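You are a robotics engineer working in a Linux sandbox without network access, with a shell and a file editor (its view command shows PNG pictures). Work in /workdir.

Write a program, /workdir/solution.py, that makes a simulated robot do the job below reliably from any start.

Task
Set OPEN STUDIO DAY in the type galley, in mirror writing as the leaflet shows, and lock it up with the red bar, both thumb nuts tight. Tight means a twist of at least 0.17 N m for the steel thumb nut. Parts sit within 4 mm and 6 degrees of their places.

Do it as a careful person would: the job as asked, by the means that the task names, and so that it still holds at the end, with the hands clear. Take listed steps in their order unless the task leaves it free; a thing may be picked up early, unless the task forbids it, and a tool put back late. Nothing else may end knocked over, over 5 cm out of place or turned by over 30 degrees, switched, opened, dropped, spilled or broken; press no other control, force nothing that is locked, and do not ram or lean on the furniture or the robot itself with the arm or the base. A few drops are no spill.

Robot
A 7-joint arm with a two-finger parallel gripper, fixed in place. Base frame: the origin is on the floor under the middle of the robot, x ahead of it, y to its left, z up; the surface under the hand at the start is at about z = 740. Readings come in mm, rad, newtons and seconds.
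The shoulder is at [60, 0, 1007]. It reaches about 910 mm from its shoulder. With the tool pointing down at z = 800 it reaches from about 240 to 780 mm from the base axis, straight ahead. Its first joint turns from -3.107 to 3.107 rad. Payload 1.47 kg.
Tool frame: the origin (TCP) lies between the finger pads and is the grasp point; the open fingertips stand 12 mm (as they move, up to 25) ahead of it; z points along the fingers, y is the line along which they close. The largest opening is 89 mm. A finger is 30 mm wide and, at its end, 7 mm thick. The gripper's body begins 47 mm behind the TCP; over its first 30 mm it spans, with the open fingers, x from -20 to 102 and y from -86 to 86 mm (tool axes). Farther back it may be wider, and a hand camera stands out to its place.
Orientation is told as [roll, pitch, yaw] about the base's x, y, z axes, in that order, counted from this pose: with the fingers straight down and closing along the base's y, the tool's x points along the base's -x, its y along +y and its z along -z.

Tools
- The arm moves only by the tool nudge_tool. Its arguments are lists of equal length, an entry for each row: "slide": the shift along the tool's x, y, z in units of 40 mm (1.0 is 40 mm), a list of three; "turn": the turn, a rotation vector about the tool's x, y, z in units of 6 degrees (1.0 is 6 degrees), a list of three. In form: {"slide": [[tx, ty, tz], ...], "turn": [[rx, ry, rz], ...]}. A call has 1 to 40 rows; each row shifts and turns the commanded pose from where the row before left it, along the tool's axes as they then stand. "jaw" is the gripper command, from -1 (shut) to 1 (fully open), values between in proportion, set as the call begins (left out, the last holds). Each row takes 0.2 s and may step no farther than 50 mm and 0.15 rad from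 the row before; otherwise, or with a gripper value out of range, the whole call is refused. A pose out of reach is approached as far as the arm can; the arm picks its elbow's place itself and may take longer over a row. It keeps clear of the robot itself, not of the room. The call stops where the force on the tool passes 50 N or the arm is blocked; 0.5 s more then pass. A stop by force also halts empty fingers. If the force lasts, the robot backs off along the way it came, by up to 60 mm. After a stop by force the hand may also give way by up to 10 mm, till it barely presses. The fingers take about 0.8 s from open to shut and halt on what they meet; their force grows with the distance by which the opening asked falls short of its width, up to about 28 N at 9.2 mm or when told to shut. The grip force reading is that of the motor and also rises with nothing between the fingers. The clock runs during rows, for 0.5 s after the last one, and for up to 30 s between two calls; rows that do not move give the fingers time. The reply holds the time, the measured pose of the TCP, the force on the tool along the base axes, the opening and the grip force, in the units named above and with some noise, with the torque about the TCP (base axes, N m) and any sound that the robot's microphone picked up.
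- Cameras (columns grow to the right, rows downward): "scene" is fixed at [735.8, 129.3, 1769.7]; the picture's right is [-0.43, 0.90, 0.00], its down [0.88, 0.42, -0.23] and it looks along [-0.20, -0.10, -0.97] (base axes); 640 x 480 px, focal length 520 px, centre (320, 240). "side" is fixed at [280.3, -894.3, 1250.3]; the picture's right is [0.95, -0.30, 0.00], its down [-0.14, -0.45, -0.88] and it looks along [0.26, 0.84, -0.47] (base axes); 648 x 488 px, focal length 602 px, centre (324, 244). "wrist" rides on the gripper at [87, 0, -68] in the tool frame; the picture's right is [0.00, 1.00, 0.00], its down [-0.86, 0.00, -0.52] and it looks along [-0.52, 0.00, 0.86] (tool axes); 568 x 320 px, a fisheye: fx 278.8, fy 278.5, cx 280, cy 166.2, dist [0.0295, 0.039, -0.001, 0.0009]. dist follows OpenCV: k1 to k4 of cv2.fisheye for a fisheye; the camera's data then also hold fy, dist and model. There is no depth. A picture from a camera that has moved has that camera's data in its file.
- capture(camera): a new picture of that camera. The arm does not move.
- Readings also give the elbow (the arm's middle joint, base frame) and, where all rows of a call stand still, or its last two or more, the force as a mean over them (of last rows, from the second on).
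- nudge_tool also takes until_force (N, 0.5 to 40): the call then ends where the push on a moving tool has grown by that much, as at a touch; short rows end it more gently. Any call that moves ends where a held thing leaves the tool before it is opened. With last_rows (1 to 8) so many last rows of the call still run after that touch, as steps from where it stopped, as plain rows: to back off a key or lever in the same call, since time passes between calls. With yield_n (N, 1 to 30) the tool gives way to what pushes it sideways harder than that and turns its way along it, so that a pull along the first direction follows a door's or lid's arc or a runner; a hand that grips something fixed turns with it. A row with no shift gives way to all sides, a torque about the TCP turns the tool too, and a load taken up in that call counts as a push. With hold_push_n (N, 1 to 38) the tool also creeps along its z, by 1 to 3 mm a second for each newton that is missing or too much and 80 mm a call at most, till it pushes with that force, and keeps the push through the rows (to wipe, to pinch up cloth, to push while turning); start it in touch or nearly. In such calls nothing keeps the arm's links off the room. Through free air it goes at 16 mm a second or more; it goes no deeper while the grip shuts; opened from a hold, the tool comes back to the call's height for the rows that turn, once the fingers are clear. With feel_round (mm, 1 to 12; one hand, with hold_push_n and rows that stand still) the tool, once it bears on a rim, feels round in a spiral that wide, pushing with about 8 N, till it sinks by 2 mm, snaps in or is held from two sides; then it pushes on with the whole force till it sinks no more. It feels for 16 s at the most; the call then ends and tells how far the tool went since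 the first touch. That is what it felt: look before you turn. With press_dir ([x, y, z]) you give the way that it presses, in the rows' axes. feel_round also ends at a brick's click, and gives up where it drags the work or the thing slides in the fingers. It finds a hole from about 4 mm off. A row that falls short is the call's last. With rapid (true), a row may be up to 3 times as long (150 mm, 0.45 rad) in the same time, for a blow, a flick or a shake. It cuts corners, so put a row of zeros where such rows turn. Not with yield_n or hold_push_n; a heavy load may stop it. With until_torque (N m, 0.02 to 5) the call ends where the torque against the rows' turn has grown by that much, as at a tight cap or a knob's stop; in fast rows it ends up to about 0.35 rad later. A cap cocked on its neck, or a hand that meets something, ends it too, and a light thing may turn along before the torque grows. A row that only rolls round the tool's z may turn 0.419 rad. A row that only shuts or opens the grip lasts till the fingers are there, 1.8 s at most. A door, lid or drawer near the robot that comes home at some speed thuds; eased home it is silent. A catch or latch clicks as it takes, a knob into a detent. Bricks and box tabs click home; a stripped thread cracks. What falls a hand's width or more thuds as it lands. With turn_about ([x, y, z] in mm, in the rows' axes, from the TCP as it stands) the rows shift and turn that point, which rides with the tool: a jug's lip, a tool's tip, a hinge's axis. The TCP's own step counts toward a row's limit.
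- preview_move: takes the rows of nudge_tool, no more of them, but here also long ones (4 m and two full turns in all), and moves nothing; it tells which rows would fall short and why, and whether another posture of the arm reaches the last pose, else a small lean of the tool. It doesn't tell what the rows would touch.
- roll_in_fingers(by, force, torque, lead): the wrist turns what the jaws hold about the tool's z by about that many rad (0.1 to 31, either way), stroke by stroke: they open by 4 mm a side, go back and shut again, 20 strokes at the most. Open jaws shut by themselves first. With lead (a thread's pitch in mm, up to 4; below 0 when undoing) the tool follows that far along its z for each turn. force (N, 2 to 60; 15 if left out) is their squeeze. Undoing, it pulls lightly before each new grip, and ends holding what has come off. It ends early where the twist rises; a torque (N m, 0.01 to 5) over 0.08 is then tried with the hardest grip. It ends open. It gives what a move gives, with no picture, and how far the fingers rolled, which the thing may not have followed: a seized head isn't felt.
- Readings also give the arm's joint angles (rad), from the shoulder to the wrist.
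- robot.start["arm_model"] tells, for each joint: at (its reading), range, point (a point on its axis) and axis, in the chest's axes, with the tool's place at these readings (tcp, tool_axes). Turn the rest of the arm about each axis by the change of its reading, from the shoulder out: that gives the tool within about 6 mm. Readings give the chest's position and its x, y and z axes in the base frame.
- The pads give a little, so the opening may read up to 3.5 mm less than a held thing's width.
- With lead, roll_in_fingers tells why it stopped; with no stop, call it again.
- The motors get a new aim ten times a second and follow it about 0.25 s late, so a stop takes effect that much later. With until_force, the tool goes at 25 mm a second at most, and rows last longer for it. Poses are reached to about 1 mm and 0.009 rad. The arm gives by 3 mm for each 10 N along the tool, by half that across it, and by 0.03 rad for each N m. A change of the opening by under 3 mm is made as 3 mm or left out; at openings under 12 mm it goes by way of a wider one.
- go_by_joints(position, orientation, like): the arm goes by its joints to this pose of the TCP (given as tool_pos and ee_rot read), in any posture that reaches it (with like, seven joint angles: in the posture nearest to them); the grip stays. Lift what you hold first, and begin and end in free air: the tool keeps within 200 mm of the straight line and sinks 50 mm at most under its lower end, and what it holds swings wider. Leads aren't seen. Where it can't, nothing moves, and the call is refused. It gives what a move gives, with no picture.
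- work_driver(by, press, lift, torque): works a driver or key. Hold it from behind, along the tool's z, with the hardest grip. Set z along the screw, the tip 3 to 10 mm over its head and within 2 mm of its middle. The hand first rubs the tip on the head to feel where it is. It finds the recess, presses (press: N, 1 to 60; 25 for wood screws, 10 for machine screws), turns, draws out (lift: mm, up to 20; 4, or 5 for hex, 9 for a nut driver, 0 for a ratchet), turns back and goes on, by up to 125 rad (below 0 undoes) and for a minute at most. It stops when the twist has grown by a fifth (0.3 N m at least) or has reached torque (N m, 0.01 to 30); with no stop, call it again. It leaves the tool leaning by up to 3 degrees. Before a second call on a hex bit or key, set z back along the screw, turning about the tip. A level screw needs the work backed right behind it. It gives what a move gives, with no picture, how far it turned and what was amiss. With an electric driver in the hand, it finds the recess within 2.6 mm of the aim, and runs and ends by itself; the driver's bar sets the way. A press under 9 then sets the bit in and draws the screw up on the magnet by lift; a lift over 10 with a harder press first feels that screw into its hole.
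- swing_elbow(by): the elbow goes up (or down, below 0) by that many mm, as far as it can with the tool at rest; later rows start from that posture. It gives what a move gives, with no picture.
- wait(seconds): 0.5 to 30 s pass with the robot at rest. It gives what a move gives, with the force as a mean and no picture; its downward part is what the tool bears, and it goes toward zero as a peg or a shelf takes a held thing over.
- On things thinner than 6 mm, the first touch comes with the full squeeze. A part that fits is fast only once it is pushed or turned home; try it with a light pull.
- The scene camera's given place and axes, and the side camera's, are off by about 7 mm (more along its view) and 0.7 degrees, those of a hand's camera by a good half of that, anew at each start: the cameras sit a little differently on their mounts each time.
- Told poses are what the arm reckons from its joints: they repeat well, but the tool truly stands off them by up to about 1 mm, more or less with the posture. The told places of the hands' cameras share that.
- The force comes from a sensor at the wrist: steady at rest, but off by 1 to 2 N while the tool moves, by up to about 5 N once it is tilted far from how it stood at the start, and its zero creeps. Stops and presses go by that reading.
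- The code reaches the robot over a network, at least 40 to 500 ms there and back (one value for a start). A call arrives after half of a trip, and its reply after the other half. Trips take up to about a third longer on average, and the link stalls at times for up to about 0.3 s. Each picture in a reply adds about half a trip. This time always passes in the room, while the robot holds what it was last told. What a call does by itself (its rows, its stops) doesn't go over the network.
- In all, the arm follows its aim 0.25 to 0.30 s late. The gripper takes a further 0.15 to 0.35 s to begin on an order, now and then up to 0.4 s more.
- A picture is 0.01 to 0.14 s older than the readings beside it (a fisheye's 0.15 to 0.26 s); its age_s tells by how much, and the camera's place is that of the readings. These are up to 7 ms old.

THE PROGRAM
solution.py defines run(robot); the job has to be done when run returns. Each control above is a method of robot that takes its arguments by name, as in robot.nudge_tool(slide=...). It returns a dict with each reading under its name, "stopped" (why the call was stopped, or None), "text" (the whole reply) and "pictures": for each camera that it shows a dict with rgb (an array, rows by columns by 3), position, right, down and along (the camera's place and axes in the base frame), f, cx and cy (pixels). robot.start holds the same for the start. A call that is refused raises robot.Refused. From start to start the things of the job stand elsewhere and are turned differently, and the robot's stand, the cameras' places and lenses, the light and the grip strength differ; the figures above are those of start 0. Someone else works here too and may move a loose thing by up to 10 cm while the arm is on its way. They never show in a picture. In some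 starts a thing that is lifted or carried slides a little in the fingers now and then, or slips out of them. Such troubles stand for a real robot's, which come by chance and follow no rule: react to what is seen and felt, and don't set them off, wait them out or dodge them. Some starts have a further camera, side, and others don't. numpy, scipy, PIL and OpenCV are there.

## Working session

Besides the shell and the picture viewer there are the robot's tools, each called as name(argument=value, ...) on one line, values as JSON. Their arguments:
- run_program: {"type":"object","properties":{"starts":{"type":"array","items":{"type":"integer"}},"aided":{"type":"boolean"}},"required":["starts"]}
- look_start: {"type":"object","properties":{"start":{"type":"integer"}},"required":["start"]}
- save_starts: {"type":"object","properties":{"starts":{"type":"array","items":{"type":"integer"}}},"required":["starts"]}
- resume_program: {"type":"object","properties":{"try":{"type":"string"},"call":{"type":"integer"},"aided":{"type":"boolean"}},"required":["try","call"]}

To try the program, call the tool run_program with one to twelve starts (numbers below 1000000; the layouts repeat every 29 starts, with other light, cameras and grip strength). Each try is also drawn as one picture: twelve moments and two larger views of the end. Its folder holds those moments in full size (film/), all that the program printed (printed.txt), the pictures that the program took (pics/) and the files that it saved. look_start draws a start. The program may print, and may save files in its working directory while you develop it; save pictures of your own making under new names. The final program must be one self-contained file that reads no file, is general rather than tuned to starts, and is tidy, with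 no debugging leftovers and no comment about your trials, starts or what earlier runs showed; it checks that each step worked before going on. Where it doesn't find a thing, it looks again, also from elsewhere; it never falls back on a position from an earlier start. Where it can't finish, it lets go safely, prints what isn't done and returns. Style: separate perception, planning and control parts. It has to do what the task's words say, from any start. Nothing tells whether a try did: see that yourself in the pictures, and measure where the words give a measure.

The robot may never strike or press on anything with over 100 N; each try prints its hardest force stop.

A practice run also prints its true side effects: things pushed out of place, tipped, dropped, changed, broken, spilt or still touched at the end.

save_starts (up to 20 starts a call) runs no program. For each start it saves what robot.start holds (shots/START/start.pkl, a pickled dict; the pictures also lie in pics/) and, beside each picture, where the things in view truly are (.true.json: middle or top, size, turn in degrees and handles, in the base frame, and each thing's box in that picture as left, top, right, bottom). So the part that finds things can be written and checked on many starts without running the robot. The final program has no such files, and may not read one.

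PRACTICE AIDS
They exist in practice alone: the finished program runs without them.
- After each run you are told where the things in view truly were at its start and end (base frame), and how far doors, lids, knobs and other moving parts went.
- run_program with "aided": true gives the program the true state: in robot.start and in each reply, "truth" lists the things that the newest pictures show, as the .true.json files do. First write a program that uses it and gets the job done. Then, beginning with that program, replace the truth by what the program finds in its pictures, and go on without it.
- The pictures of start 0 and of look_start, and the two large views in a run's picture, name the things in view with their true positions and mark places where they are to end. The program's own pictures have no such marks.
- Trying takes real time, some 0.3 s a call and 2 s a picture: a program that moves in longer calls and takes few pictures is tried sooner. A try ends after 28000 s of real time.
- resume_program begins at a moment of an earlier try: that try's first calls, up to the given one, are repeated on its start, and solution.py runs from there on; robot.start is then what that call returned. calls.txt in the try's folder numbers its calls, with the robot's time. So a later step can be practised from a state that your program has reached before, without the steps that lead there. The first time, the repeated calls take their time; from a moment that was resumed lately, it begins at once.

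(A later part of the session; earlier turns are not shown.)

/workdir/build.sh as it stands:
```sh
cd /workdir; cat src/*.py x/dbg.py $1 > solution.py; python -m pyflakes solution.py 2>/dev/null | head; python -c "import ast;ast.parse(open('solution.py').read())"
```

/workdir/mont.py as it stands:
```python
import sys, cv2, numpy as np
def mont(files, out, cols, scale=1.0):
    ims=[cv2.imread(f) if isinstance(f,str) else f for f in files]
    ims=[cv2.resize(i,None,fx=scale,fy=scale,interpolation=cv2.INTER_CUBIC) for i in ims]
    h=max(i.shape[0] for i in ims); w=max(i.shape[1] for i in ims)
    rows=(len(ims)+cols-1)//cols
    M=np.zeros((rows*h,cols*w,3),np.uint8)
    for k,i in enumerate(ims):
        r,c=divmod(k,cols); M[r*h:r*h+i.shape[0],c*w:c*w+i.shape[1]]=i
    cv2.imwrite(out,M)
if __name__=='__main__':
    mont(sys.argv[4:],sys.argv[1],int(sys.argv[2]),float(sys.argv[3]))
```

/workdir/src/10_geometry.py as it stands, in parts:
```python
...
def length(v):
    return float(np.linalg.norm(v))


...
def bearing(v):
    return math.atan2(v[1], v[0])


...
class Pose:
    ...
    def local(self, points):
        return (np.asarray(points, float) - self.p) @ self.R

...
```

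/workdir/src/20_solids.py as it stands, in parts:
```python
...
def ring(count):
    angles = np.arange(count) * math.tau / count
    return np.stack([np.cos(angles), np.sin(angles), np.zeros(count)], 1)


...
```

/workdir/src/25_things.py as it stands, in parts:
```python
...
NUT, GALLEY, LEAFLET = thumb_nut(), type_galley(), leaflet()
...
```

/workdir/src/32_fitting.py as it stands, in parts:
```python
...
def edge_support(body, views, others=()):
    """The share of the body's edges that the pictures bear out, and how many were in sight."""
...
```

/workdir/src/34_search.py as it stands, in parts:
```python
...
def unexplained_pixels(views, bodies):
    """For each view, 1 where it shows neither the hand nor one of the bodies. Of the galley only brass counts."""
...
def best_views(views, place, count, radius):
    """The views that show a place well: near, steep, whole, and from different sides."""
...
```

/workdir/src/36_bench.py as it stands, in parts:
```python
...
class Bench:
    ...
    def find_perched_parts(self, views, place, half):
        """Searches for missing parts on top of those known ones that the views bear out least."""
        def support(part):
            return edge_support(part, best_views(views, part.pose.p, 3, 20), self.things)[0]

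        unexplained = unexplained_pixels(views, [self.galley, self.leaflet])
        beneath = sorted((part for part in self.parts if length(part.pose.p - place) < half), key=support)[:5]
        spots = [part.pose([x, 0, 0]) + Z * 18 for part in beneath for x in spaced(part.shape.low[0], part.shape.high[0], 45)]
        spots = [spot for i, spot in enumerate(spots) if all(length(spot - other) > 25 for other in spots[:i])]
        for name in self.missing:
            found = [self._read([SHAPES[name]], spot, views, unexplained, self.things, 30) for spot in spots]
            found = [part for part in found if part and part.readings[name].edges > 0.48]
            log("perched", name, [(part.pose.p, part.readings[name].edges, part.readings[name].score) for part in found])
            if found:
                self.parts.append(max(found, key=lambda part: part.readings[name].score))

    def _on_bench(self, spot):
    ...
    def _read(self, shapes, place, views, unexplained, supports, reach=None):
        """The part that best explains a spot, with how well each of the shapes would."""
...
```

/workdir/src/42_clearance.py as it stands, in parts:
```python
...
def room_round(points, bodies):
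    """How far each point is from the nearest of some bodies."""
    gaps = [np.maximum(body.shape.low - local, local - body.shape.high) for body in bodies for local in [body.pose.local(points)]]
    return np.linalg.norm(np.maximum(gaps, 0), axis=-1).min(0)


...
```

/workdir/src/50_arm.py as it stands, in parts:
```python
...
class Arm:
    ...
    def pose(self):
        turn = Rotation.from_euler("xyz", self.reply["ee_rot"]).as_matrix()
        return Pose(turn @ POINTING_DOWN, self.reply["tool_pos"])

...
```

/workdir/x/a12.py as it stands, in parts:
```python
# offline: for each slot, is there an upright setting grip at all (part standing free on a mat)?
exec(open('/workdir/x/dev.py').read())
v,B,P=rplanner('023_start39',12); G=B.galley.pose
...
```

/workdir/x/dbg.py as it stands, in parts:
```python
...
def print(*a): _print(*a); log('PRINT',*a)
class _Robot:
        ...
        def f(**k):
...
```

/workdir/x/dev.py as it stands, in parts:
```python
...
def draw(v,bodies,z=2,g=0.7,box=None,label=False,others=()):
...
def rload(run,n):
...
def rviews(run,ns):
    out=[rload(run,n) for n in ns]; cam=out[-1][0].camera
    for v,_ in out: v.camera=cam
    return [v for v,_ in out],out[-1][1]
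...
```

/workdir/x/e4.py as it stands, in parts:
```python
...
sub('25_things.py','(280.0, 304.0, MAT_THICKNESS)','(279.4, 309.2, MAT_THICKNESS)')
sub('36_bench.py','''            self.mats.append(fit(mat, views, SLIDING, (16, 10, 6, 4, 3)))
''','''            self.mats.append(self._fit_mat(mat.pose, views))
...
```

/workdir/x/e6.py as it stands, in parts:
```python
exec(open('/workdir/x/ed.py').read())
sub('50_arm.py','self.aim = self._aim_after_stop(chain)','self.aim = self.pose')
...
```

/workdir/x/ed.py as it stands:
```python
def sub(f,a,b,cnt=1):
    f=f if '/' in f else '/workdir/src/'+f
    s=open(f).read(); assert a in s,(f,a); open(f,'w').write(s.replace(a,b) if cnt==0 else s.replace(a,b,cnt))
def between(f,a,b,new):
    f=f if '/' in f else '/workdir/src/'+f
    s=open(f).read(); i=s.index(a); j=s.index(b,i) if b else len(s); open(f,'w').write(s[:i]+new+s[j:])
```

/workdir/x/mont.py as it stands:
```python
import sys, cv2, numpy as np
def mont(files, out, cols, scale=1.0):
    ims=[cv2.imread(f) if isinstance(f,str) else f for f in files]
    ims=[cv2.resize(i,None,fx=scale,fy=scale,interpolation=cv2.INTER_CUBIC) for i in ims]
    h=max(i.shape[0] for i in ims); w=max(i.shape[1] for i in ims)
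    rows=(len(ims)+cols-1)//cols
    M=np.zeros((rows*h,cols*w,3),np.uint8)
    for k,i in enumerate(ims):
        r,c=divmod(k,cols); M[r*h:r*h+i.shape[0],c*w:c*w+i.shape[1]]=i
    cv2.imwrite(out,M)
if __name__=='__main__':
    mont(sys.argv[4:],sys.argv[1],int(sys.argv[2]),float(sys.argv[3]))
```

```bash
cd /workdir && cat src/34_search.py | sed -n 1,139p; cat > x/c1.py <<'EOF'
exec(open('/workdir/x/dev.py').read())
def log(*a): print(*a)
V,B=rviews('025_start70',(92,93,94))
place=B.galley.pose([-95,-74,9])
def support(part): return edge_support(part, best_views(V, part.pose.p, 3, 20), B.things)[0]
print([(p.name,round(support(p),2)) for p in B.parts if length(p.pose.p-place)<133])
un=unexplained_pixels(V,[B.galley,B.leaflet])
for s in [place,*(place+ring(6)*40)]:
    t=time.time(); f=B._read([NUT],np.r_[s[:2],B.table+30],V,un,B.things,30)
    print(s,f and (f.pose.p,f.readings['nut'].edges,f.readings['nut'].score),time.time()-t)
EOF
python3 x/c1.py
```

```text
# =============================================================================
# Perception: searching pictures for a shape
# =============================================================================


def unexplained_pixels(views, bodies):
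    """For each view, 1 where it shows neither the hand nor one of the bodies. Of the galley only brass counts."""
    masks, galleys = {}, [body for body in bodies if body.shape is GALLEY]
    for view in views:
        taken = np.minimum(view.depths([body for body in bodies if body not in galleys], 1), view.hand_depth) < 1e5
        if galleys:
            taken |= (view.depths(galleys, 1) < 1e5) & (cv2.dilate(view.evidence(BRASS), np.ones((5, 5))) > -0.3)
        masks[view] = np.float32(~taken)
    return masks


def colour_support(body, views, unexplained):
    """The area over which the pictures bear out the body's colours, and its whole area in them."""
    support = total = 0.0
    for view in views:
        window, _, materials = view.render(body)
        area = unexplained[view][window] * (length(body.pose.p - view.pose.p) / view.camera.focal[0]) ** 2
        for material in set(np.unique(materials)) - {PLAIN}:
            support += np.sum((area * view.evidence(material)[window])[materials == material])
            total += np.sum(area[materials == material])
    return support, max(total, 1.0)


def best_views(views, place, count, radius):
    """The views that show a place well: near, steep, whole, and from different sides."""
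    rim, chosen = np.vstack([place + ring(8) * radius, place]), []
    shown = {view: view.shows(rim).mean() for view in views}
    views = [view for view in views if shown[view] > 0.3]

    def worth(view):
        back = view.pose.p - place
        apart = min([angle_between(back, other.pose.p - place) for other in chosen], default=1)
        return shown[view] ** 2 * unit(back)[2] / length(back) * (0.5 + min(apart, 0.5))

    while views and len(chosen) < count:
        chosen.append(max(views, key=worth))
        views.remove(chosen[-1])
    return chosen


def log_gradient(colour, sigma):
    logs = blur(np.log(colour + 25), sigma)
    dx, dy = cv2.Sobel(logs, -1, 1, 0) / 8, cv2.Sobel(logs, -1, 0, 1) / 8
    return dx, dy, np.sqrt(dot(dx, dx) + dot(dy, dy)) + 1e-6


class Patch:
    """Views laid onto a level square round a place, so that many poses can be tried at once."""

    def __init__(self, views, unexplained, centre, half, cell):
        self.views, self.unexplained, self.centre, self.cell = views, unexplained, np.array(centre), cell
        self.middle = math.ceil(half / cell)
        steps = np.arange(-self.middle, self.middle + 1) * cell
        self.points = self.centre + np.dstack([*np.meshgrid(steps, steps), np.zeros((len(steps),) * 2)])
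        self.pixels = {view: view.project(self.points).astype(np.float32) for view in views}
        self.open = {view: np.all((uv > 2) & (uv < view.camera.size - 3), -1) * sample(unexplained[view], uv)
                     for view, uv in self.pixels.items()}
        self._layers = {}

    def layer(self, view, channel):
        """A view's evidence for a material or, in the channels after those, for edges of one direction."""
        if (view, channel) not in self._layers:
            if channel in MATERIALS:
                layer = blur(sample(view.evidence(channel), self.pixels[view]), 0.6)
            else:
                way = (channel - len(MATERIALS)) * math.pi / EDGE_BINS
                dx, dy, size = log_gradient(sample(view.colour, self.pixels[view]), 0.7)
                across = np.linalg.norm(dy * math.cos(way) - dx * math.sin(way), axis=2)
                edge = blur(ramp(size, 0.015, 0.08) * (across / size) ** 8, 0.7)
                layer = edge - blur(edge, 5)
            self._layers[view, channel] = layer * self.open[view]
        return self._layers[view, channel]

    def _roundness(self, view):
        """High where colourless edges run all ways within a nut's breadth."""
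        dx, dy, size = log_gradient(view.colour, 0.9)
        usable = cv2.erode(self.unexplained[view], np.ones((5, 5))) * (blur(view.evidence(STEEL), 1.5) > -0.6)
        weight = usable * ramp(size, 0.012, 0.09) / size ** 2
        xx, xy, yy = (blur(sample(weight * dot(a, b), self.pixels[view]), 7 / self.cell)
                      for a, b in ((dx, dx), (dx, dy), (dy, dy)))
        return np.sqrt(np.maximum((xx + yy) / 2 - np.hypot((xx - yy) / 2, xy), 0))

    def spots(self, material, size, least):
        """Places where the views agree on something of a material and size, the clearest first."""
        total, count = 0, 0.3
        for view in self.views:
            weight = self.open[view] * ramp(unit(view.pose.p - self.points)[..., 2], 0.45, 0.7)
            total += weight * (self._roundness(view) if material == STEEL else (self.layer(view, material) + 1) / 2)
            count += weight
        height = blur(total / count, size / self.cell)
        peaks = (height >= cv2.dilate(height, np.ones((9, 9)))) & (height > least)
        return self.points[peaks][np.argsort(-height[peaks])]

    def _cells(self, points, R, p, eye):
        """Where the eye sees a shape's points on the square for each pose, in cells from its middle."""
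        rays = points @ R.transpose(0, 2, 1) + (p - eye)[:, None]
        return (rays * ((self.centre[2] - eye[2]) / rays[..., 2:]) + eye - self.centre)[..., :2] / self.cell

    def _marks(self, shape, R, p, eye):
        """For each pose, the cells, channels and weights of the marks that the eye should see."""
        back = unit(np.einsum("oji,oj->oi", R, eye - p))
        points, normals, materials = shape.probes
        weights = np.maximum(back @ normals.T, 0) * shape.spacing ** 2
        channels = np.tile(materials, (len(R), 1))
        if shape.material == STEEL:
            edges = shape.edges
            seen = np.minimum(back @ edges["face"].T, back @ edges["other"].T) > edges["margin"]
            seen &= [shape.trace(edges["point"] + 60 * way, np.tile(-way, (len(edges), 1)))[0] > 58 for way in back]
            run = self._cells(edges["point"] + edges["along"], R, p, eye) - self._cells(edges["point"], R, p, eye)
            bins = np.rint(np.arctan2(run[..., 1], run[..., 0]) / math.pi * EDGE_BINS).astype(int) % EDGE_BINS
            points, channels = np.vstack([points, edges["point"]]), np.hstack([channels, len(MATERIALS) + bins])
            weights = np.hstack([weights, 28.0 * seen * edges["weight"]])
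        chosen = np.argsort(-weights, 1)[:, :(weights > 0).sum(1).max()]
        return (self._cells(points[chosen], R, p, eye), np.take_along_axis(channels, chosen, 1),
                np.take_along_axis(weights, chosen, 1).astype(np.float32))

    def search(self, shape, R, p, reach, stride, count):
        """Shifts the poses (R, p) over a level grid, and gives the best few as bodies with scores."""
        side, steps = 2 * self.middle + 1, int(reach / (stride * self.cell))
        shifts = stride * np.array(list(itertools.product(range(-steps, steps + 1), repeat=2)))
        limit, jumps = self.middle - steps * stride, np.int32(shifts @ [1, side])[:, None]
        scores = np.zeros((len(R), len(shifts)), np.float32)
        for view in self.views:
            cells, channels, weights = self._marks(shape, R, p, view.pose.p)
            used = np.unique(channels)
            layers = np.stack([self.layer(view, channel) for channel in used]).ravel()
            cells = np.clip(np.rint(cells), -limit, limit) + self.middle
            first = np.int32((np.searchsorted(used, channels) * side + cells[..., 1]) * side + cells[..., 0])
            for rows in np.array_split(np.arange(len(R)), 1 + first.size * len(shifts) // 500000):
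                scores[rows] += (layers.take(first[rows, None] + jumps) @ weights[rows, :, None])[..., 0]
        return [(scores[i].max(), Body(shape, Pose(R[i], p[i] + np.r_[shifts[scores[i].argmax()] * self.cell, 0])))
                for i in np.argsort(-scores.max(1))[:count]]


[('red bar', np.float64(0.5)), ('wide quad', np.float64(0.26)), ('reglet', np.float64(0.3)), ('Y', np.float64(0.59)), ('O', np.float64(0.53)), ('A', np.float64(0.61)), ('I', np.float64(0.48)), ('D', np.float64(0.62))]
[477.37  53.44 755.65] (array([472.38,  40.17, 770.38]), np.float64(0.7086372229675042), np.float64(751.5253977344224)) 5.0373711585998535
[517.37  53.44 755.65] None 4.618034601211548
[497.37  88.08 755.65] None 3.5470452308654785
[457.37  88.08 755.65] None 4.955227613449097
[437.37  53.44 755.65] None 3.68180513381958
[457.37  18.8  755.65] (array([472.34,  40.15, 770.32]), np.float64(0.7208219900974515), np.float64(753.3279873394099)) 6.407510757446289
[497.37  18.8  755.65] (array([472.37,  40.15, 770.35]), np.float64(0.7152162732443248), np.float64(757.3016891504676)) 3.163339853286743
```

```bash
cd /workdir && cat > x/c1.py <<'EOF'
exec(open('/workdir/x/dev.py').read())
def log(*a): print(*a)
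V,B=rviews('025_start70',(92,93,94))
place=B.galley.pose([-95,-74,9])
r=B._read
def rd(shapes,spot,*a):
    f=r(shapes,spot,*a); print(B.galley.pose.local(spot),f and (f.pose.p,f.readings['nut'].edges)); return f
B._read=rd
B.find_perched_parts(V,place,133)
EOF
python3 x/c1.py; grep -n "def spaced" -A5 src/*.py
```

```text
[-31.54 -41.28  25.75] None
[-63.09 -41.25  25.75] None
[ 59.54 -15.73  25.75] None
[ 20.06 -15.74  25.75] None
[-19.41 -15.76  25.75] None
[-58.89 -15.77  25.75] None
[-42.42  10.52  29.5 ] None
[ 85.75 -73.93  24.85] None
[ 42.99 -74.15  24.85] None
[  0.23 -74.37  24.85] None
[-42.53 -74.6   24.85] None
[-85.29 -74.82  24.85] (array([472.28,  40.17, 770.49]), np.float64(0.7079557924626048))
perched nut [(array([472.28,  40.17, 770.49]), np.float64(0.7079557924626048), np.float64(746.4441952975754))]
src/20_solids.py:26:def spaced(low, high, spacing):
src/20_solids.py-27-    count = max(2, round((high - low) / spacing))
src/20_solids.py-28-    return low + (high - low) * (np.arange(count) + 0.5) / count
src/20_solids.py-29-
src/20_solids.py-30-
src/20_solids.py-31-def ring(count):
```

```bash
cd /workdir && cat > x/e1.py <<'EOF'
exec(open('/workdir/x/ed.py').read())
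sub('36_bench.py','''        """Searches for missing parts on top of those known ones that the views bear out least."""
        def support(part):
            return edge_support(part, best_views(views, part.pose.p, 3, 20), self.things)[0]
''','''        """Searches for missing parts on top of known ones that lie near the place, or that the views bear out least."""
        def trust(part):
            support, _ = edge_support(part, best_views(views, part.pose.p, 3, 20), self.things)
            return support + min(room_round([place], [part])[0], 50) / 250
''')
sub('36_bench.py','key=support)[:5]','key=trust)[:5]')
sub('36_bench.py','''                self.parts.append(max(found, key=lambda part: part.readings[name].score))
''','''                self.parts.append(replace(max(found, key=lambda part: part.readings[name].score), inspected=True))
''')
EOF
python3 x/e1.py; python3 x/c1.py | tail -3; bash build.sh
```

```text
[-85.29 -74.82  24.85] (array([472.28,  40.17, 770.49]), np.float64(0.7079557924626048))
[-42.42  10.52  29.5 ] None
perched nut [(array([472.28,  40.17, 770.49]), np.float64(0.7079557924626048), np.float64(746.4441952975754))]
```

run_program(starts=[137,140,144,116,117,136,142,132,118,125,135,138], aided=false)

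```text
start 137: the program ran to its end; ended at 1957 s after 751 calls; force stops 0; side effects: none; picture: runs/028_start137/film.png
truly, at the start (base frame, mm): type galley middle [557.0, -7.0, 753.0], turned 87.0 degrees; wood letter o sort middle [495.0, 438.0, 761.0], turned 100.0 degrees; wood letter p sort middle [705.0, 340.0, 761.0], turned -92.0 degrees; wood letter e sort middle [576.0, 243.0, 761.0], turned -42.0 degrees; wood letter n sort middle [518.0, 222.0, 761.0], turned -168.0 degrees; narrow spacing quad middle [618.0, -182.0, 757.0], turned -87.0 degrees; wood reglet middle [422.0, 199.0, 754.0], turned 115.0 degrees; wood letter s sort middle [629.0, 407.0, 761.0], turned -95.0 degrees; wood letter t sort middle [575.0, 180.0, 761.0], turned 119.0 degrees; wood letter u sort middle [716.0, 203.0, 761.0], turned -162.0 degrees; wood letter d sort middle [705.0, 408.0, 761.0], turned -85.0 degrees; wood letter i sort middle [704.0, -372.0, 761.0], turned -145.0 degrees; wood letter o sort middle [712.0, -146.0, 761.0], turned 62.0 degrees; wood reglet middle [545.0, -235.0, 757.0], turned -90.0 degrees; wood letter d sort middle [764.0, -263.0, 755.0], turned -1.0 degrees; wood letter a sort middle [568.0, 423.0, 761.0], turned 77.0 degrees
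truly, at the end (base frame, mm): type galley middle [556.0, -7.0, 753.0], turned 87.0 degrees; wood letter o sort middle [496.0, 60.0, 758.0], turned 87.0 degrees; wood letter p sort middle [495.0, 31.0, 758.0], turned 87.0 degrees; wood letter e sort middle [494.0, 5.0, 758.0], turned 87.0 degrees; wood letter n sort middle [492.0, -23.0, 758.0], turned 87.0 degrees; narrow spacing quad middle [491.0, -61.0, 754.0], turned -93.0 degrees; wood reglet middle [519.0, -6.0, 754.0], turned 87.0 degrees; wood letter s sort middle [549.0, 60.0, 758.0], turned -93.0 degrees; wood letter t sort middle [548.0, 33.0, 758.0], turned 87.0 degrees; wood letter u sort middle [546.0, 6.0, 758.0], turned 87.0 degrees; wood letter d sort middle [545.0, -24.0, 758.0], turned 87.0 degrees; wood letter i sort middle [544.0, -46.0, 758.0], turned 87.0 degrees; wood letter o sort middle [543.0, -69.0, 758.0], turned 87.0 degrees; wood reglet middle [572.0, -8.0, 754.0], turned -93.0 degrees; wood letter d sort middle [602.0, 56.0, 758.0], turned 87.0 degrees; wood letter a sort middle [600.0, 24.0, 758.0], turned 87.0 degrees
Setback: the I slipped out.
The forme is set and locked up.

start 140: the program ran to its end; ended at 1565 s after 668 calls; force stops 0; side effects: none; picture: runs/028_start140/film.png
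truly, at the start (base frame, mm): type galley middle [565.0, -40.0, 753.0], turned -90.0 degrees; wood letter o sort middle [394.0, 181.0, 761.0], turned -6.0 degrees; wood letter p sort middle [576.0, 285.0, 761.0], turned 47.0 degrees; wood letter e sort middle [651.0, 139.0, 761.0], turned 25.0 degrees; wood letter n sort middle [464.0, 167.0, 761.0], turned -30.0 degrees; narrow spacing quad middle [550.0, -221.0, 757.0], turned -101.0 degrees; wood reglet middle [411.0, 88.0, 746.0], turned -179.0 degrees; wood letter s sort middle [595.0, 352.0, 761.0], turned 130.0 degrees; wood letter t sort middle [651.0, 213.0, 761.0], turned 57.0 degrees; wood letter u sort middle [567.0, 165.0, 761.0], turned 153.0 degrees; wood letter d sort middle [675.0, 360.0, 761.0], turned -55.0 degrees; wood letter i sort middle [732.0, -342.0, 752.0], turned -37.0 degrees; wood letter o sort middle [638.0, -254.0, 761.0], turned 158.0 degrees; wood reglet middle [471.0, -246.0, 757.0], turned -89.0 degrees; wood letter d sort middle [667.0, -313.0, 761.0], turned 3.0 degrees; wood letter a sort middle [460.0, 338.0, 761.0], turned 79.0 degrees
truly, at the end (base frame, mm): type galley middle [565.0, -40.0, 753.0], turned -90.0 degrees; wood letter o sort middle [627.0, -104.0, 758.0], turned -90.0 degrees; wood letter p sort middle [627.0, -75.0, 758.0], turned -90.0 degrees; wood letter e sort middle [627.0, -49.0, 758.0], turned -90.0 degrees; wood letter n sort middle [627.0, -20.0, 758.0], turned -90.0 degrees; narrow spacing quad middle [627.0, 18.0, 754.0], turned -90.0 degrees; wood reglet middle [548.0, -40.0, 754.0], turned -90.0 degrees; wood letter s sort middle [574.0, -106.0, 758.0], turned 90.0 degrees; wood letter t sort middle [574.0, -79.0, 758.0], turned -90.0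 degrees; wood letter u sort middle [574.0, -52.0, 758.0], turned -90.0 degrees; wood letter d sort middle [574.0, -22.0, 758.0], turned -90.0 degrees; wood letter i sort middle [574.0, 0.0, 758.0], turned 90.0 degrees; wood letter o sort middle [574.0, 23.0, 758.0], turned 90.0 degrees; wood reglet middle [601.0, -39.0, 754.0], turned -90.0 degrees; wood letter d sort middle [522.0, -105.0, 758.0], turned -90.0 degrees; wood letter a sort middle [522.0, -73.0, 758.0], turned -90.0 degrees
The forme is set and locked up.

start 144: the program ran to its end; ended at 1529 s after 653 calls; force stops 0; side effects: none; picture: runs/028_start144/film.png
truly, at the start (base frame, mm): type galley middle [521.0, -90.0, 753.0], turned -87.0 degrees; wood letter o sort middle [511.0, 128.0, 761.0], turned 69.0 degrees; wood letter p sort middle [626.0, 319.0, 761.0], turned 22.0 degrees; wood letter e sort middle [589.0, 67.0, 761.0], turned -4.0 degrees; wood letter n sort middle [393.0, 334.0, 761.0], turned 99.0 degrees; narrow spacing quad middle [373.0, -176.0, 748.0], turned 131.0 degrees; wood reglet middle [335.0, 149.0, 757.0], turned -124.0 degrees; wood letter s sort middle [311.0, 324.0, 756.0], turned -179.0 degrees; wood letter t sort middle [457.0, 66.0, 761.0], turned 148.0 degrees; wood letter u sort middle [575.0, 157.0, 761.0], turned -75.0 degrees; wood letter d sort middle [550.0, 294.0, 761.0], turned 107.0 degrees; wood letter i sort middle [594.0, -411.0, 761.0], turned -87.0 degrees; wood letter o sort middle [645.0, -279.0, 758.0], turned -73.0 degrees; wood reglet middle [445.0, -335.0, 757.0], turned -90.0 degrees; wood letter d sort middle [633.0, -342.0, 761.0], turned -87.0 degrees; wood letter a sort middle [518.0, 228.0, 761.0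], turned -94.0 degrees
truly, at the end (base frame, mm): type galley middle [521.0, -90.0, 753.0], turned -87.0 degrees; wood letter o sort middle [586.0, -151.0, 758.0], turned 93.0 degrees; wood letter p sort middle [585.0, -122.0, 758.0], turned -87.0 degrees; wood letter e sort middle [584.0, -96.0, 758.0], turned -87.0 degrees; wood letter n sort middle [583.0, -68.0, 758.0], turned 93.0 degrees; narrow spacing quad middle [581.0, -30.0, 754.0], turned 93.0 degrees; wood reglet middle [557.0, -89.0, 754.0], turned -87.0 degrees; wood letter s sort middle [534.0, -155.0, 758.0], turned 93.0 degrees; wood letter t sort middle [533.0, -129.0, 758.0], turned -87.0 degrees; wood letter u sort middle [531.0, -101.0, 758.0], turned -87.0 degrees; wood letter d sort middle [530.0, -72.0, 758.0], turned -87.0 degrees; wood letter i sort middle [529.0, -50.0, 758.0], turned -87.0 degrees; wood letter o sort middle [528.0, -27.0, 758.0], turned -87.0 degrees; wood reglet middle [504.0, -90.0, 754.0], turned -87.0 degrees; wood letter d sort middle [481.0, -157.0, 758.0], turned -87.0 degrees; wood letter a sort middle [480.0, -125.0, 758.0], turned -87.0 degrees
The forme is set and locked up.

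start 116: the simulator could not run this start; take another

start 117: the simulator could not run this start; take another

start 136: the simulator could not run this start; take another

start 142: the program ran to its end; ended at 1675 s after 704 calls; force stops 0; side effects: none; picture: runs/028_start142/film.png
truly, at the start (base frame, mm): type galley middle [514.0, 10.0, 753.0], turned -90.0 degrees; wood letter o sort middle [524.0, 200.0, 761.0], turned -86.0 degrees; wood letter p sort middle [626.0, 353.0, 761.0], turned 2.0 degrees; wood letter e sort middle [300.0, 152.0, 752.0], turned 33.0 degrees; wood letter n sort middle [598.0, 181.0, 761.0], turned -60.0 degrees; narrow spacing quad middle [524.0, -167.0, 757.0], turned 84.0 degrees; wood reglet middle [380.0, 174.0, 757.0], turned 98.0 degrees; wood letter s sort middle [445.0, 318.0, 761.0], turned 97.0 degrees; wood letter t sort middle [610.0, 242.0, 761.0], turned -97.0 degrees; wood letter u sort middle [450.0, 183.0, 761.0], turned -99.0 degrees; wood letter d sort middle [584.0, 409.0, 761.0], turned -82.0 degrees; wood letter i sort middle [690.0, -360.0, 752.0], turned -24.0 degrees; wood letter o sort middle [607.0, -122.0, 757.0], turned -91.0 degrees; wood reglet middle [445.0, -235.0, 757.0], turned -90.0 degrees; wood letter d sort middle [588.0, -206.0, 761.0], turned -162.0 degrees; wood letter a sort middle [451.0, 378.0, 761.0], turned -74.0 degrees
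truly, at the end (base frame, mm): type galley middle [514.0, 10.0, 753.0], turned -90.0 degrees; wood letter o sort middle [577.0, -54.0, 758.0], turned -90.0 degrees; wood letter p sort middle [577.0, -24.0, 758.0], turned -90.0 degrees; wood letter e sort middle [577.0, 1.0, 758.0], turned -90.0 degrees; wood letter n sort middle [577.0, 30.0, 758.0], turned -90.0 degrees; narrow spacing quad middle [577.0, 68.0, 754.0], turned 90.0 degrees; wood reglet middle [550.0, 9.0, 754.0], turned 90.0 degrees; wood letter s sort middle [524.0, -56.0, 758.0], turned 90.0 degrees; wood letter t sort middle [524.0, -29.0, 758.0], turned -90.0 degrees; wood letter u sort middle [524.0, -2.0, 758.0], turned -90.0 degrees; wood letter d sort middle [524.0, 28.0, 758.0], turned -90.0 degrees; wood letter i sort middle [524.0, 50.0, 758.0], turned 90.0 degrees; wood letter o sort middle [524.0, 73.0, 758.0], turned -90.0 degrees; wood reglet middle [498.0, 10.0, 754.0], turned -90.0 degrees; wood letter d sort middle [471.0, -55.0, 758.0], turned -90.0 degrees; wood letter a sort middle [471.0, -23.0, 758.0], turned -90.0 degrees
Setback: the E is not where it was.
Setback: found no free way.
Setback: the reglet has shifted.
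The forme is set and locked up.

start 132: the program ran to its end; ended at 2557 s after 981 calls; force stops 0; side effects: galley nut on the floor; picture: runs/028_start132/film.png
truly, at the start (base frame, mm): type galley middle [626.0, -105.0, 753.0], turned -90.0 degrees; wood letter o sort middle [653.0, 101.0, 761.0], turned 28.0 degrees; wood letter p sort middle [658.0, 264.0, 761.0], turned -7.0 degrees; wood letter e sort middle [489.0, 174.0, 761.0], turned -11.0 degrees; wood letter n sort middle [524.0, 66.0, 761.0], turned -117.0 degrees; narrow spacing quad middle [615.0, -281.0, 757.0], turned -87.0 degrees; wood reglet middle [436.0, 65.0, 757.0], turned 114.0 degrees; wood letter s sort middle [534.0, 289.0, 761.0], turned 69.0 degrees; wood letter t sort middle [587.0, 89.0, 761.0], turned 64.0 degrees; wood letter u sort middle [607.0, 159.0, 761.0], turned -92.0 degrees; wood letter d sort middle [735.0, 284.0, 758.0], turned -135.0 degrees; wood letter i sort middle [751.0, -472.0, 747.0], turned -73.0 degrees; wood letter o sort middle [700.0, -343.0, 761.0], turned -179.0 degrees; wood reglet middle [517.0, -356.0, 757.0], turned 95.0 degrees; wood letter d sort middle [762.0, -289.0, 752.0], turned 19.0 degrees; wood letter a sort middle [443.0, 317.0, 761.0], turned 89.0 degrees
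truly, at the end (base frame, mm): type galley middle [626.0, -105.0, 753.0], turned -90.0 degrees; wood letter o sort middle [689.0, -169.0, 758.0], turned 90.0 degrees; wood letter p sort middle [689.0, -139.0, 758.0], turned -90.0 degrees; wood letter e sort middle [689.0, -114.0, 758.0], turned -90.0 degrees; wood letter n sort middle [689.0, -85.0, 758.0], turned -90.0 degrees; narrow spacing quad middle [689.0, -47.0, 754.0], turned -90.0 degrees; wood reglet middle [663.0, -104.0, 754.0], turned 90.0 degrees; wood letter s sort middle [636.0, -171.0, 758.0], turned 90.0 degrees; wood letter t sort middle [636.0, -144.0, 758.0], turned -90.0 degrees; wood letter u sort middle [636.0, -117.0, 758.0], turned -90.0 degrees; wood letter d sort middle [636.0, -87.0, 758.0], turned -90.0 degrees; wood letter i sort middle [636.0, -65.0, 758.0], turned -90.0 degrees; wood letter o sort middle [636.0, -42.0, 758.0], turned -90.0 degrees; wood reglet middle [610.0, -104.0, 754.0], turned 90.0 degrees; wood letter d sort middle [584.0, -170.0, 758.0], turned -90.0 degrees; wood letter a sort middle [584.0, -138.0, 758.0], turned -90.0 degrees
Setback: the reglet slipped out.
Setback: the U is not where it was.
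Setback: the D slipped out.
Setback: the nut slipped out.
Setback: the nut is not where it was.
Setback: the nut is not where it was.
Setback: the nut is not where it was.
Setback: found no grip on the nut.
Setback: the nut is not where it was.
Setback: the nut is not where it was.
Setback: the nut is not where it was.
Setback: the nut is not where it was.
Setback: found no grip on the nut.
Not done: the nut of line 7 is not set.

start 118: the simulator could not run this start; take another

start 125: the program ran to its end; ended at 1458 s after 658 calls; force stops 0; side effects: none; picture: runs/028_start125/film.png
truly, at the start (base frame, mm): type galley middle [398.0, 409.0, 753.0], turned -138.0 degrees; wood letter o sort middle [243.0, 559.0, 761.0], turned -157.0 degrees; wood letter p sort middle [87.0, 510.0, 761.0], turned -90.0 degrees; wood letter e sort middle [196.0, 598.0, 761.0], turned 140.0 degrees; wood letter n sort middle [212.0, 484.0, 761.0], turned -44.0 degrees; narrow spacing quad middle [503.0, 315.0, 757.0], turned 59.0 degrees; wood reglet middle [175.0, 400.0, 757.0], turned 144.0 degrees; wood letter s sort middle [86.0, 625.0, 761.0], turned -130.0 degrees; wood letter t sort middle [322.0, 572.0, 761.0], turned -167.0 degrees; wood letter u sort middle [1.0, 515.0, 758.0], turned -3.0 degrees; wood letter d sort middle [139.0, 718.0, 761.0], turned 130.0 degrees; wood letter i sort middle [734.0, 226.0, 761.0], turned -49.0 degrees; wood letter o sort middle [612.0, 376.0, 757.0], turned -108.0 degrees; wood reglet middle [509.0, 192.0, 757.0], turned -45.0 degrees; wood letter d sort middle [641.0, 278.0, 761.0], turned -17.0 degrees; wood letter a sort middle [170.0, 634.0, 761.0], turned -49.0 degrees
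truly, at the end (base frame, mm): type galley middle [397.0, 408.0, 753.0], turned -137.0 degrees; wood letter o sort middle [392.0, 319.0, 758.0], turned -137.0 degrees; wood letter p sort middle [414.0, 339.0, 758.0], turned -137.0 degrees; wood letter e sort middle [433.0, 356.0, 758.0], turned -137.0 degrees; wood letter n sort middle [454.0, 375.0, 758.0], turned -137.0 degrees; narrow spacing quad middle [482.0, 401.0, 754.0], turned 43.0 degrees; wood reglet middle [422.0, 382.0, 754.0], turned 43.0 degrees; wood letter s sort middle [355.0, 356.0, 758.0], turned -137.0 degrees; wood letter t sort middle [375.0, 374.0, 758.0], turned -137.0 degrees; wood letter u sort middle [395.0, 393.0, 758.0], turned -137.0 degrees; wood letter d sort middle [417.0, 413.0, 758.0], turned -137.0 degrees; wood letter i sort middle [433.0, 428.0, 758.0], turned -137.0 degrees; wood letter o sort middle [450.0, 444.0, 758.0], turned 43.0 degrees; wood reglet middle [386.0, 421.0, 754.0], turned 43.0 degrees; wood letter d sort middle [320.0, 396.0, 758.0], turned -137.0 degrees; wood letter a sort middle [344.0, 417.0, 758.0], turned -137.0 degrees
Setback: the O is not where it was.
Setback: the nut has tipped in the fingers.
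The forme is set and locked up.

start 135: the program ran to its end; ended at 1691 s after 738 calls; force stops 0; side effects: none; picture: runs/028_start135/film.png
truly, at the start (base frame, mm): type galley middle [517.0, -45.0, 753.0], turned -88.0 degrees; wood letter o sort middle [571.0, 114.0, 761.0], turned -153.0 degrees; wood letter p sort middle [597.0, 258.0, 761.0], turned 167.0 degrees; wood letter e sort middle [547.0, 197.0, 761.0], turned -127.0 degrees; wood letter n sort middle [504.0, 129.0, 761.0], turned -160.0 degrees; narrow spacing quad middle [355.0, -115.0, 748.0], turned 97.0 degrees; wood reglet middle [361.0, 88.0, 746.0], turned 3.0 degrees; wood letter s sort middle [462.0, 326.0, 761.0], turned 106.0 degrees; wood letter t sort middle [637.0, 148.0, 761.0], turned -54.0 degrees; wood letter u sort middle [500.0, 394.0, 756.0], turned 90.0 degrees; wood letter d sort middle [638.0, 352.0, 761.0], turned -23.0 degrees; wood letter i sort middle [756.0, -342.0, 752.0], turned -128.0 degrees; wood letter o sort middle [552.0, -215.0, 761.0], turned -39.0 degrees; wood reglet middle [451.0, -286.0, 757.0], turned -89.0 degrees; wood letter d sort middle [600.0, -291.0, 761.0], turned -86.0 degrees; wood letter a sort middle [343.0, 364.0, 761.0], turned 14.0 degrees
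truly, at the end (base frame, mm): type galley middle [517.0, -45.0, 753.0], turned -89.0 degrees; wood letter o sort middle [581.0, -108.0, 758.0], turned -88.0 degrees; wood letter p sort middle [580.0, -78.0, 758.0], turned -88.0 degrees; wood letter e sort middle [579.0, -53.0, 758.0], turned -88.0 degrees; wood letter n sort middle [579.0, -24.0, 758.0], turned -88.0 degrees; narrow spacing quad middle [578.0, 13.0, 754.0], turned 92.0 degrees; wood reglet middle [500.0, -45.0, 754.0], turned -88.0 degrees; wood letter s sort middle [528.0, -111.0, 758.0], turned 91.0 degrees; wood letter t sort middle [527.0, -85.0, 758.0], turned -89.0 degrees; wood letter u sort middle [527.0, -57.0, 758.0], turned -89.0 degrees; wood letter d sort middle [526.0, -28.0, 758.0], turned -88.0 degrees; wood letter i sort middle [525.0, -6.0, 758.0], turned 92.0 degrees; wood letter o sort middle [525.0, 17.0, 758.0], turned -88.0 degrees; wood reglet middle [553.0, -45.0, 754.0], turned -88.0 degrees; wood letter d sort middle [475.0, -112.0, 758.0], turned -88.0 degrees; wood letter a sort middle [475.0, -80.0, 758.0], turned -88.0 degrees
The forme is set and locked up.

start 138: the simulator could not run this start; take another
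```

```bash
cd /workdir; free -m | head -2; df -h /workdir | tail -1; du -sh runs; n=$(grep -n "gripped nut" runs/028_start132/log.txt | cut -d: -f1 | tr '\n' ' '); echo $n; grep -n "nut slipped out" -B14 -A42 runs/028_start132/log.txt | grep -v "heed" | cut -c1-170
```

```text
               total        used        free      shared  buff/cache   available
Mem:            3984         304        3762          13          84        3680
/dev/vda        252G  5.5G   76G   7% /
3.7G	runs
670 718
707-728 1486 rolled 33.02 2 None [94.62 -73.78 52.12] 1.30 38.10
709-731 1499 rolled 36.02 2 None [94.02 -73.38 52.02] 1.32 37.50
711-734 1502 STOP roll_in_fingers the twist at the wrist rose to the torque asked for  
712-734 1518 rolled 37.87 3 the twist at the wrist rose to the torque asked for [94.52 -73.78 51.22] -0.64 37.50
714-735 1520 == slot 19 nut [422.94 -451.19 759.13] 0.86
716-738 1526 view 142
717-738 1526 confirm nut True 0.77 70.00 0.30 575.02 (0.26 0.131)
718-741 1533 gripped nut 24.30 24.80 [0.060 0.150 -0.49] [-0.112 -0.46 26.67]
719-742 1533 STOP nudge_tool stopped in row 4: the held thing left the tool; the commanded pose is  now the measured one 
720:742 1534 PRINT Setback: the nut slipped out.
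721-743 1534 KEY heard thud, thud
723-745 1539 view 143
725-747 1544 view 144
727-749 1549 view 145
728-749 1549 perched nut ()
730-751 1566 view 146
732-753 1571 view 147
734-755 1576 view 148
736-757 1581 view 149
737-757 1581 perched nut ()
739-759 1616 view 150
741-761 1619 view 151
743-763 1621 view 152
745-765 1624 view 153
747-767 1626 view 154
749-769 1629 view 155
751-771 1631 view 156
753-773 1634 view 157
755-775 1636 view 158
757-777 1639 view 159
758-777 1639 galley 0.76 1418.00 [-0.106 0.113] 0.002
759-777 1639 perched nut ()
760-777 1639 confirm nut True 0.81 214.00 0.31 587.38 (0.41 0.37)
762-779 1671 view 160
```

```bash
cd /workdir && sed -n '/^73[6-9] /p;/^74[0-4] /p' runs/028_start132/moves.txt | cut -c1-190; grep -v "heed\|view" runs/028_start132/log.txt | sed -n '/^777 1639 confirm/,$p' | cut -c1-130 | head -50; cat > x/c1.py <<'EOF'
exec(open('/workdir/x/dev.py').read())
ims=[]
for run,n in (('028_start132',142),('028_start132',143)):
    v,B=rload(run,n)
    ims.append(draw(v,[p for p in B.parts if p.shape is NUT],z=1))
cv2.imwrite('/workdir/x/o.png',np.hstack(ims))
print([m.pose.p for m in B.mats],B.frame.p,bearing(B.frame.R[:,0]))
EOF
python3 x/c1.py
```

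```text
736 1522 R3008 nudge [552.80 -200.00 839.30] g[94.52 -73.38 93.02] r[0.000 -0.005 -2.90] f[0.100 -0.30 -0.70] t[0.020 0.030 0.000] w42.4 j[-0.35 0.36 -0.037 1.96 0.016 0.83 -0.64] n1 
737 1526 R3011 nudge [422.80 -451.40 828.10] g[345.08 -205.00 81.82] r[0.002 -0.004 1.36] f[0.20 0.000 -0.50] t[-0.030 0.040 0.010] w42.4 j[-0.50 0.57 -0.46 1.74 0.31 0.91 0.69] n16 
739 1528 R3013 nudge [423.20 -451.40 815.50] g[345.08 -204.60 69.22] r[0.002 -0.005 1.36] f[0.000 0.000 -0.30] t[-0.020 0.010 0.010] w42.4 j[-0.51 0.59 -0.45 1.74 0.32 0.89 0.68] n2 
740 1531 R3015 nudge [423.00 -451.60 785.80] g[345.28 -204.80 39.52] r[0.002 -0.004 1.36] f[0.000 0.100 -0.50] t[-0.020 0.030 0.010] w42.4 j[-0.52 0.64 -0.43 1.75 0.35 0.83 0.66] n11 
741 1533 R3017 nudge [422.80 -451.80 786.00] g[345.48 -205.00 39.72] r[0.000 0.000 1.36] f[0.30 0.20 -0.60] t[-0.010 0.040 -0.010] w24.3 j[-0.52 0.64 -0.43 1.76 0.35 0.82 0.66] n1 
742 1534 R3019 nudge [422.70 -451.90 828.10] g[345.58 -205.10 81.82] r[-0.002 0.002 1.36] f[-0.20 -0.100 -0.70] t[-0.010 -0.010 -0.020] w0.0 j[-0.50 0.57 -0.46 1.74 0.31 0.90 0.69] n4 ['stop
743 1536 R3021 nudge [423.00 -451.90 828.50] g[345.58 -204.80 82.22] r[0.000 0.002 1.36] f[0.000 -0.20 -0.70] t[0.000 0.020 -0.010] w20.0 j[-0.50 0.57 -0.46 1.74 0.31 0.90 0.69] n1 
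744 1539 R3023 nudge [398.70 -417.30 898.00] g[310.82 -228.88 151.72] r[0.000 0.25 2.25] f[0.000 -0.100 -1.40] t[-0.030 0.010 0.000] w20.0 j[-0.50 0.164 -0.39 2.15 0.108 0.60 -0.073] n10 
777 1639 confirm nut True 0.81 214.00 0.31 587.38 (0.41 0.37)
788 1685 untwist [-0.26 -0.53 1.15 2.76 0.43 0.39 0.55]
792 1692 untwist [-0.047 -0.39 0.87 2.77 -0.017 0.36 0.87]
796 1701 untwist [-0.007 0.190 1.02 2.31 -0.85 0.64 1.56]
834 1757 galley 0.71 1906.00 [0.004 0.154] 0.000
834 1757 perched nut ()
834 1757 confirm nut True 0.81 214.00 0.31 395.52 (0.48 0.34)
842 1806 galley 0.78 503.00 [-0.36 0.111] 0.000
842 1806 perched nut (([598.89 -189.87 779.16] 0.51 313.11))
842 1806 confirm nut True 0.86 148.00 0.32 602.42 (0.027 0.33)
842 1806 == slot 19 nut [598.89 -189.87 779.16] None
842 1806 == rearrange nut [598.89 -189.87 779.16] 1 False
845 1841 confirm nut False 0.186 70.00 0.000 1.00 (1.14 0.028)
845 1841 PRINT Setback: the nut is not where it was.
852 1857 galley 0.75 590.00 [0.167 -0.21] 0.001
852 1857 perched nut ()
852 1857 confirm nut True 0.67 209.00 0.34 633.29 (0.69 0.37)
860 1904 galley 0.77 824.50 [-0.068 0.48] 0.000
860 1904 perched nut (([630.93 -67.73 779.28] 0.48 49.01))
860 1904 confirm nut True 0.75 215.00 0.29 532.14 (0.50 0.26)
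860 1904 == slot 19 nut [630.93 -67.73 779.28] None
860 1904 == rearrange nut [630.93 -67.73 779.28] 1 False
864 1945 confirm nut False 0.38 52.00 0.000 1.00 (0.59 0.148)
864 1945 PRINT Setback: the nut is not where it was.
871 1962 galley 0.78 515.50 [-0.045 0.27] 0.000
871 1962 confirm nut True 0.80 158.00 0.31 705.75 (0.63 0.29)
877 1986 galley 0.63 484.00 [0.26 -0.56] 0.001
877 1986 perched nut ()
883 2019 galley 0.72 576.00 [-0.050 -0.33] 0.002
883 2019 perched nut (([643.61 -57.58 779.72] 0.48 95.79))
883 2019 == slot 19 nut [643.61 -57.58 779.72] None
883 2019 == rearrange nut [643.61 -57.58 779.72] 1 False
887 2057 confirm nut False 0.22 85.00 0.000 1.00 (1.03 0.123)
887 2057 PRINT Setback: the nut is not where it was.
894 2075 galley 0.76 554.00 [-0.30 0.50] 0.000
894 2075 confirm nut True 0.82 159.00 0.30 736.99 (0.33 0.23)
900 2096 galley 0.60 522.00 [0.31 -0.158] 0.002
900 2096 perched nut ()
906 2128 galley 0.75 585.50 [-0.125 0.009] 0.001
906 2128 perched nut (([638.07 -58.78 774.06] 0.54 194.99) ([645.01 -81.83 778.48] 0.49 147.54))
906 2128 == slot 19 nut [638.07 -58.78 774.06] None
906 2128 == rearrange nut [638.07 -58.78 774.06] 1 False
906 2128 PRINT Setback: found no grip on the nut.
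912 2171 galley 0.76 537.50 [0.144 0.21] 0.001
912 2171 perched nut ()
912 2171 confirm nut True 0.77 159.00 0.30 724.56 (0.114 0.168)
920 2218 galley 0.68 840.00 [-0.144 0.47] 0.001
920 2218 perched nut (([627.05 -196.77 760.50] 0.58 215.08))
920 2218 confirm nut True 0.73 233.00 0.30 939.44 (0.194 0.012)
920 2218 == slot 19 nut [627.05 -196.77 760.50] None
[array([ 576.98, -373.06,  744.78]), array([568.71, 194.28, 744.78])] [574.97 -88.81 740.28] 0.011035132890320815
```

View /workdir/x/o.png

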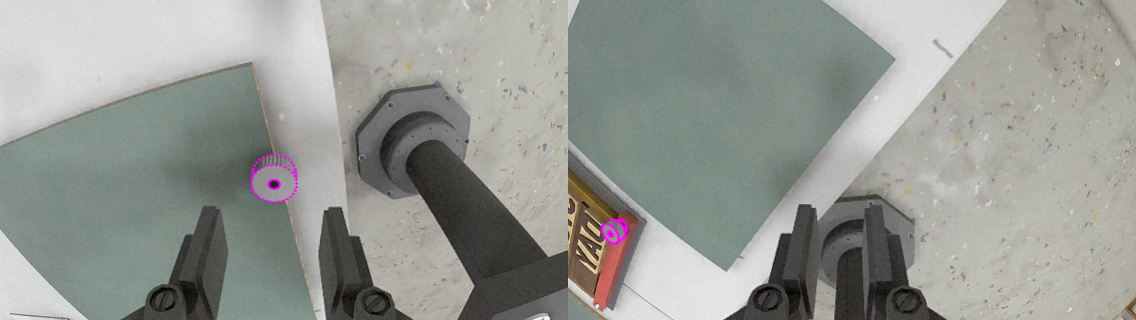

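```bash
cd /workdir && grep -H "perched.*\[" runs/0*_start*/log.txt | sed -E 's/runs.//; s/.log.txt//' | cut -c1-150; grep -v "heed\|view" runs/028_start142/log.txt | grep -B8 -A3 "no free way" | cut -c1-150; grep -v "heed\|view" runs/028_start125/log.txt | grep -B6 -A12 "has tipped" | cut -c1-150; grep -h "askew?" runs/028*/log.txt | awk '{printf "%s,%s ",$4,$7}'
```

```text
016_start16:264 752 perched O (([557.88 104.39 794.02] 0.58 184.09))
016_start21:73 148 perched P (([508.65 316.99 784.09] 0.80 2211.08))
016_start21:79 167 perched P (([508.57 317.13 784.20] 0.77 2180.15))
025_start70:584 1214 perched nut (([472.45 40.64 771.83] 0.74 679.81))
025_start70:624 1384 perched nut (([472.47 40.51 771.30] 0.72 660.42))
028_start132:842 1806 perched nut (([598.89 -189.87 779.16] 0.51 313.11))
028_start132:860 1904 perched nut (([630.93 -67.73 779.28] 0.48 49.01))
028_start132:883 2019 perched nut (([643.61 -57.58 779.72] 0.48 95.79))
028_start132:906 2128 perched nut (([638.07 -58.78 774.06] 0.54 194.99) ([645.01 -81.83 778.48] 0.49 147.54))
028_start132:920 2218 perched nut (([627.05 -196.77 760.50] 0.58 215.08))
028_start132:932 2278 perched nut (([634.82 -44.82 779.82] 0.51 101.22))
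028_start132:942 2331 perched nut (([640.49 -202.11 765.27] 0.51 347.00) ([635.18 -59.84 777.49] 0.51 150.09) ([634.82 -70.36 777.38] 0.50 158.41))
028_start132:952 2385 perched nut (([683.36 -116.46 776.27] 0.50 -42.32))
028_start132:980 2526 perched nut (([643.73 -11.69 754.96] 0.52 166.56))
61 132 galley 0.66 239.00 [-0.28 0.23] 0.003
61 132 confirm O True 0.68 87.50 0.78 1184.10 (0.61 0.004)
61 132 confirm P True 0.80 68.50 0.60 974.58 (0.60 0.011)
61 132 set P [0.78 -13.89 0.000] 0.011
68 151 == slot 2 E [302.41 151.98 752.38] None
68 151 == rearrange E [302.41 151.98 752.38] 1 True
72 164 confirm E True 0.35 90.50 0.20 1281.50 (0.174 0.011)
72 164 PRINT Setback: the E is not where it was.
78 174 PRINT Setback: found no free way.
83 183 untwist [0.79 -0.74 -1.24 3.04 0.33 -0.127 -1.65]
87 188 untwist [0.79 -0.73 -1.22 3.04 0.39 -0.127 -1.69]
91 195 galley 0.70 878.50 [-0.31 0.064] 0.001
518 974   settle [-0.27 0.28 1.03] [0.003 0.004 -0.006] 0.54
520 977   settle [0.83 -0.72 -0.071] [0.002 -0.003 0.003] 0.99
522 980   settle [-0.77 0.48 0.029] [0.002 -0.003 0.003] 0.77
523 982 nut down 21.37 [0.023 0.127 7.67] [-0.082 -0.018 26.28] TOUCH
524 982 held nut 0.24 slid 0.46 62.00 [0.032 0.000 2.00] [0.000 0.25 -0.001]
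524 982 askew? [0.165 0.000 28.28] 0.25
525 984 PRINT Setback: the nut has tipped in the fingers.
529 991 held nut 0.53 slid 0.60 68.00 [0.117 -0.000 0.177] [0.000 0.057 -0.001]
540 1013 galley 0.81 534.00 [0.22 0.56] 0.000
540 1013 confirm red bar True 0.73 385.50 0.78 11329.73 (1.53 0.001)
540 1013 == slot 18 nut [196.90 486.47 759.05] 0.88
543 1026 confirm nut True 0.80 69.00 0.089 574.98 (0.153 0.093)
546 1033 gripped nut 24.40 24.80 [-0.36 -0.56 0.35] [-0.23 -0.24 26.75]
550 1038 held nut 0.73 slid 0.73 62.00 [0.004 -0.000 0.196] [0.000 -0.001 0.000]
550 1038 galley 0.71 111.50 [0.073 -0.38] 0.002
550 1038 room 8.65 8.65
550 1038 askew? [0.187 0.000 26.94] 0.002
552 1041   settle [-0.71 -0.25 0.29] [0.000 0.001 -0.000] 0.74
554 1044   settle [0.49 -0.35 -0.106] [0.000 0.001 -0.000] 0.48
[0.133,0.002 [0.165,0.25 [0.187,0.002 [0.22,0.007 [-0.91,0.001 [-0.88,0.001 [0.31,0.005 [0.30,0.008 [-0.25,0.007 [-0.25,0.014 [0.23,0.007 [0.24,0.008 [-0.40,0.002 [-0.38,0.002 [0.024,0.005 [0.008,0.011 [-0.118,0.004 [-0.114,0.006 [0.34,0.005 [0.33,0.008 [-0.42,0.010 [-0.43,0.014 [-0.56,0.002 [-0.54,0.001 [-0.151,0.001 [-0.161,0.003 [0.008,0.017 [-0.007,0.026 
```

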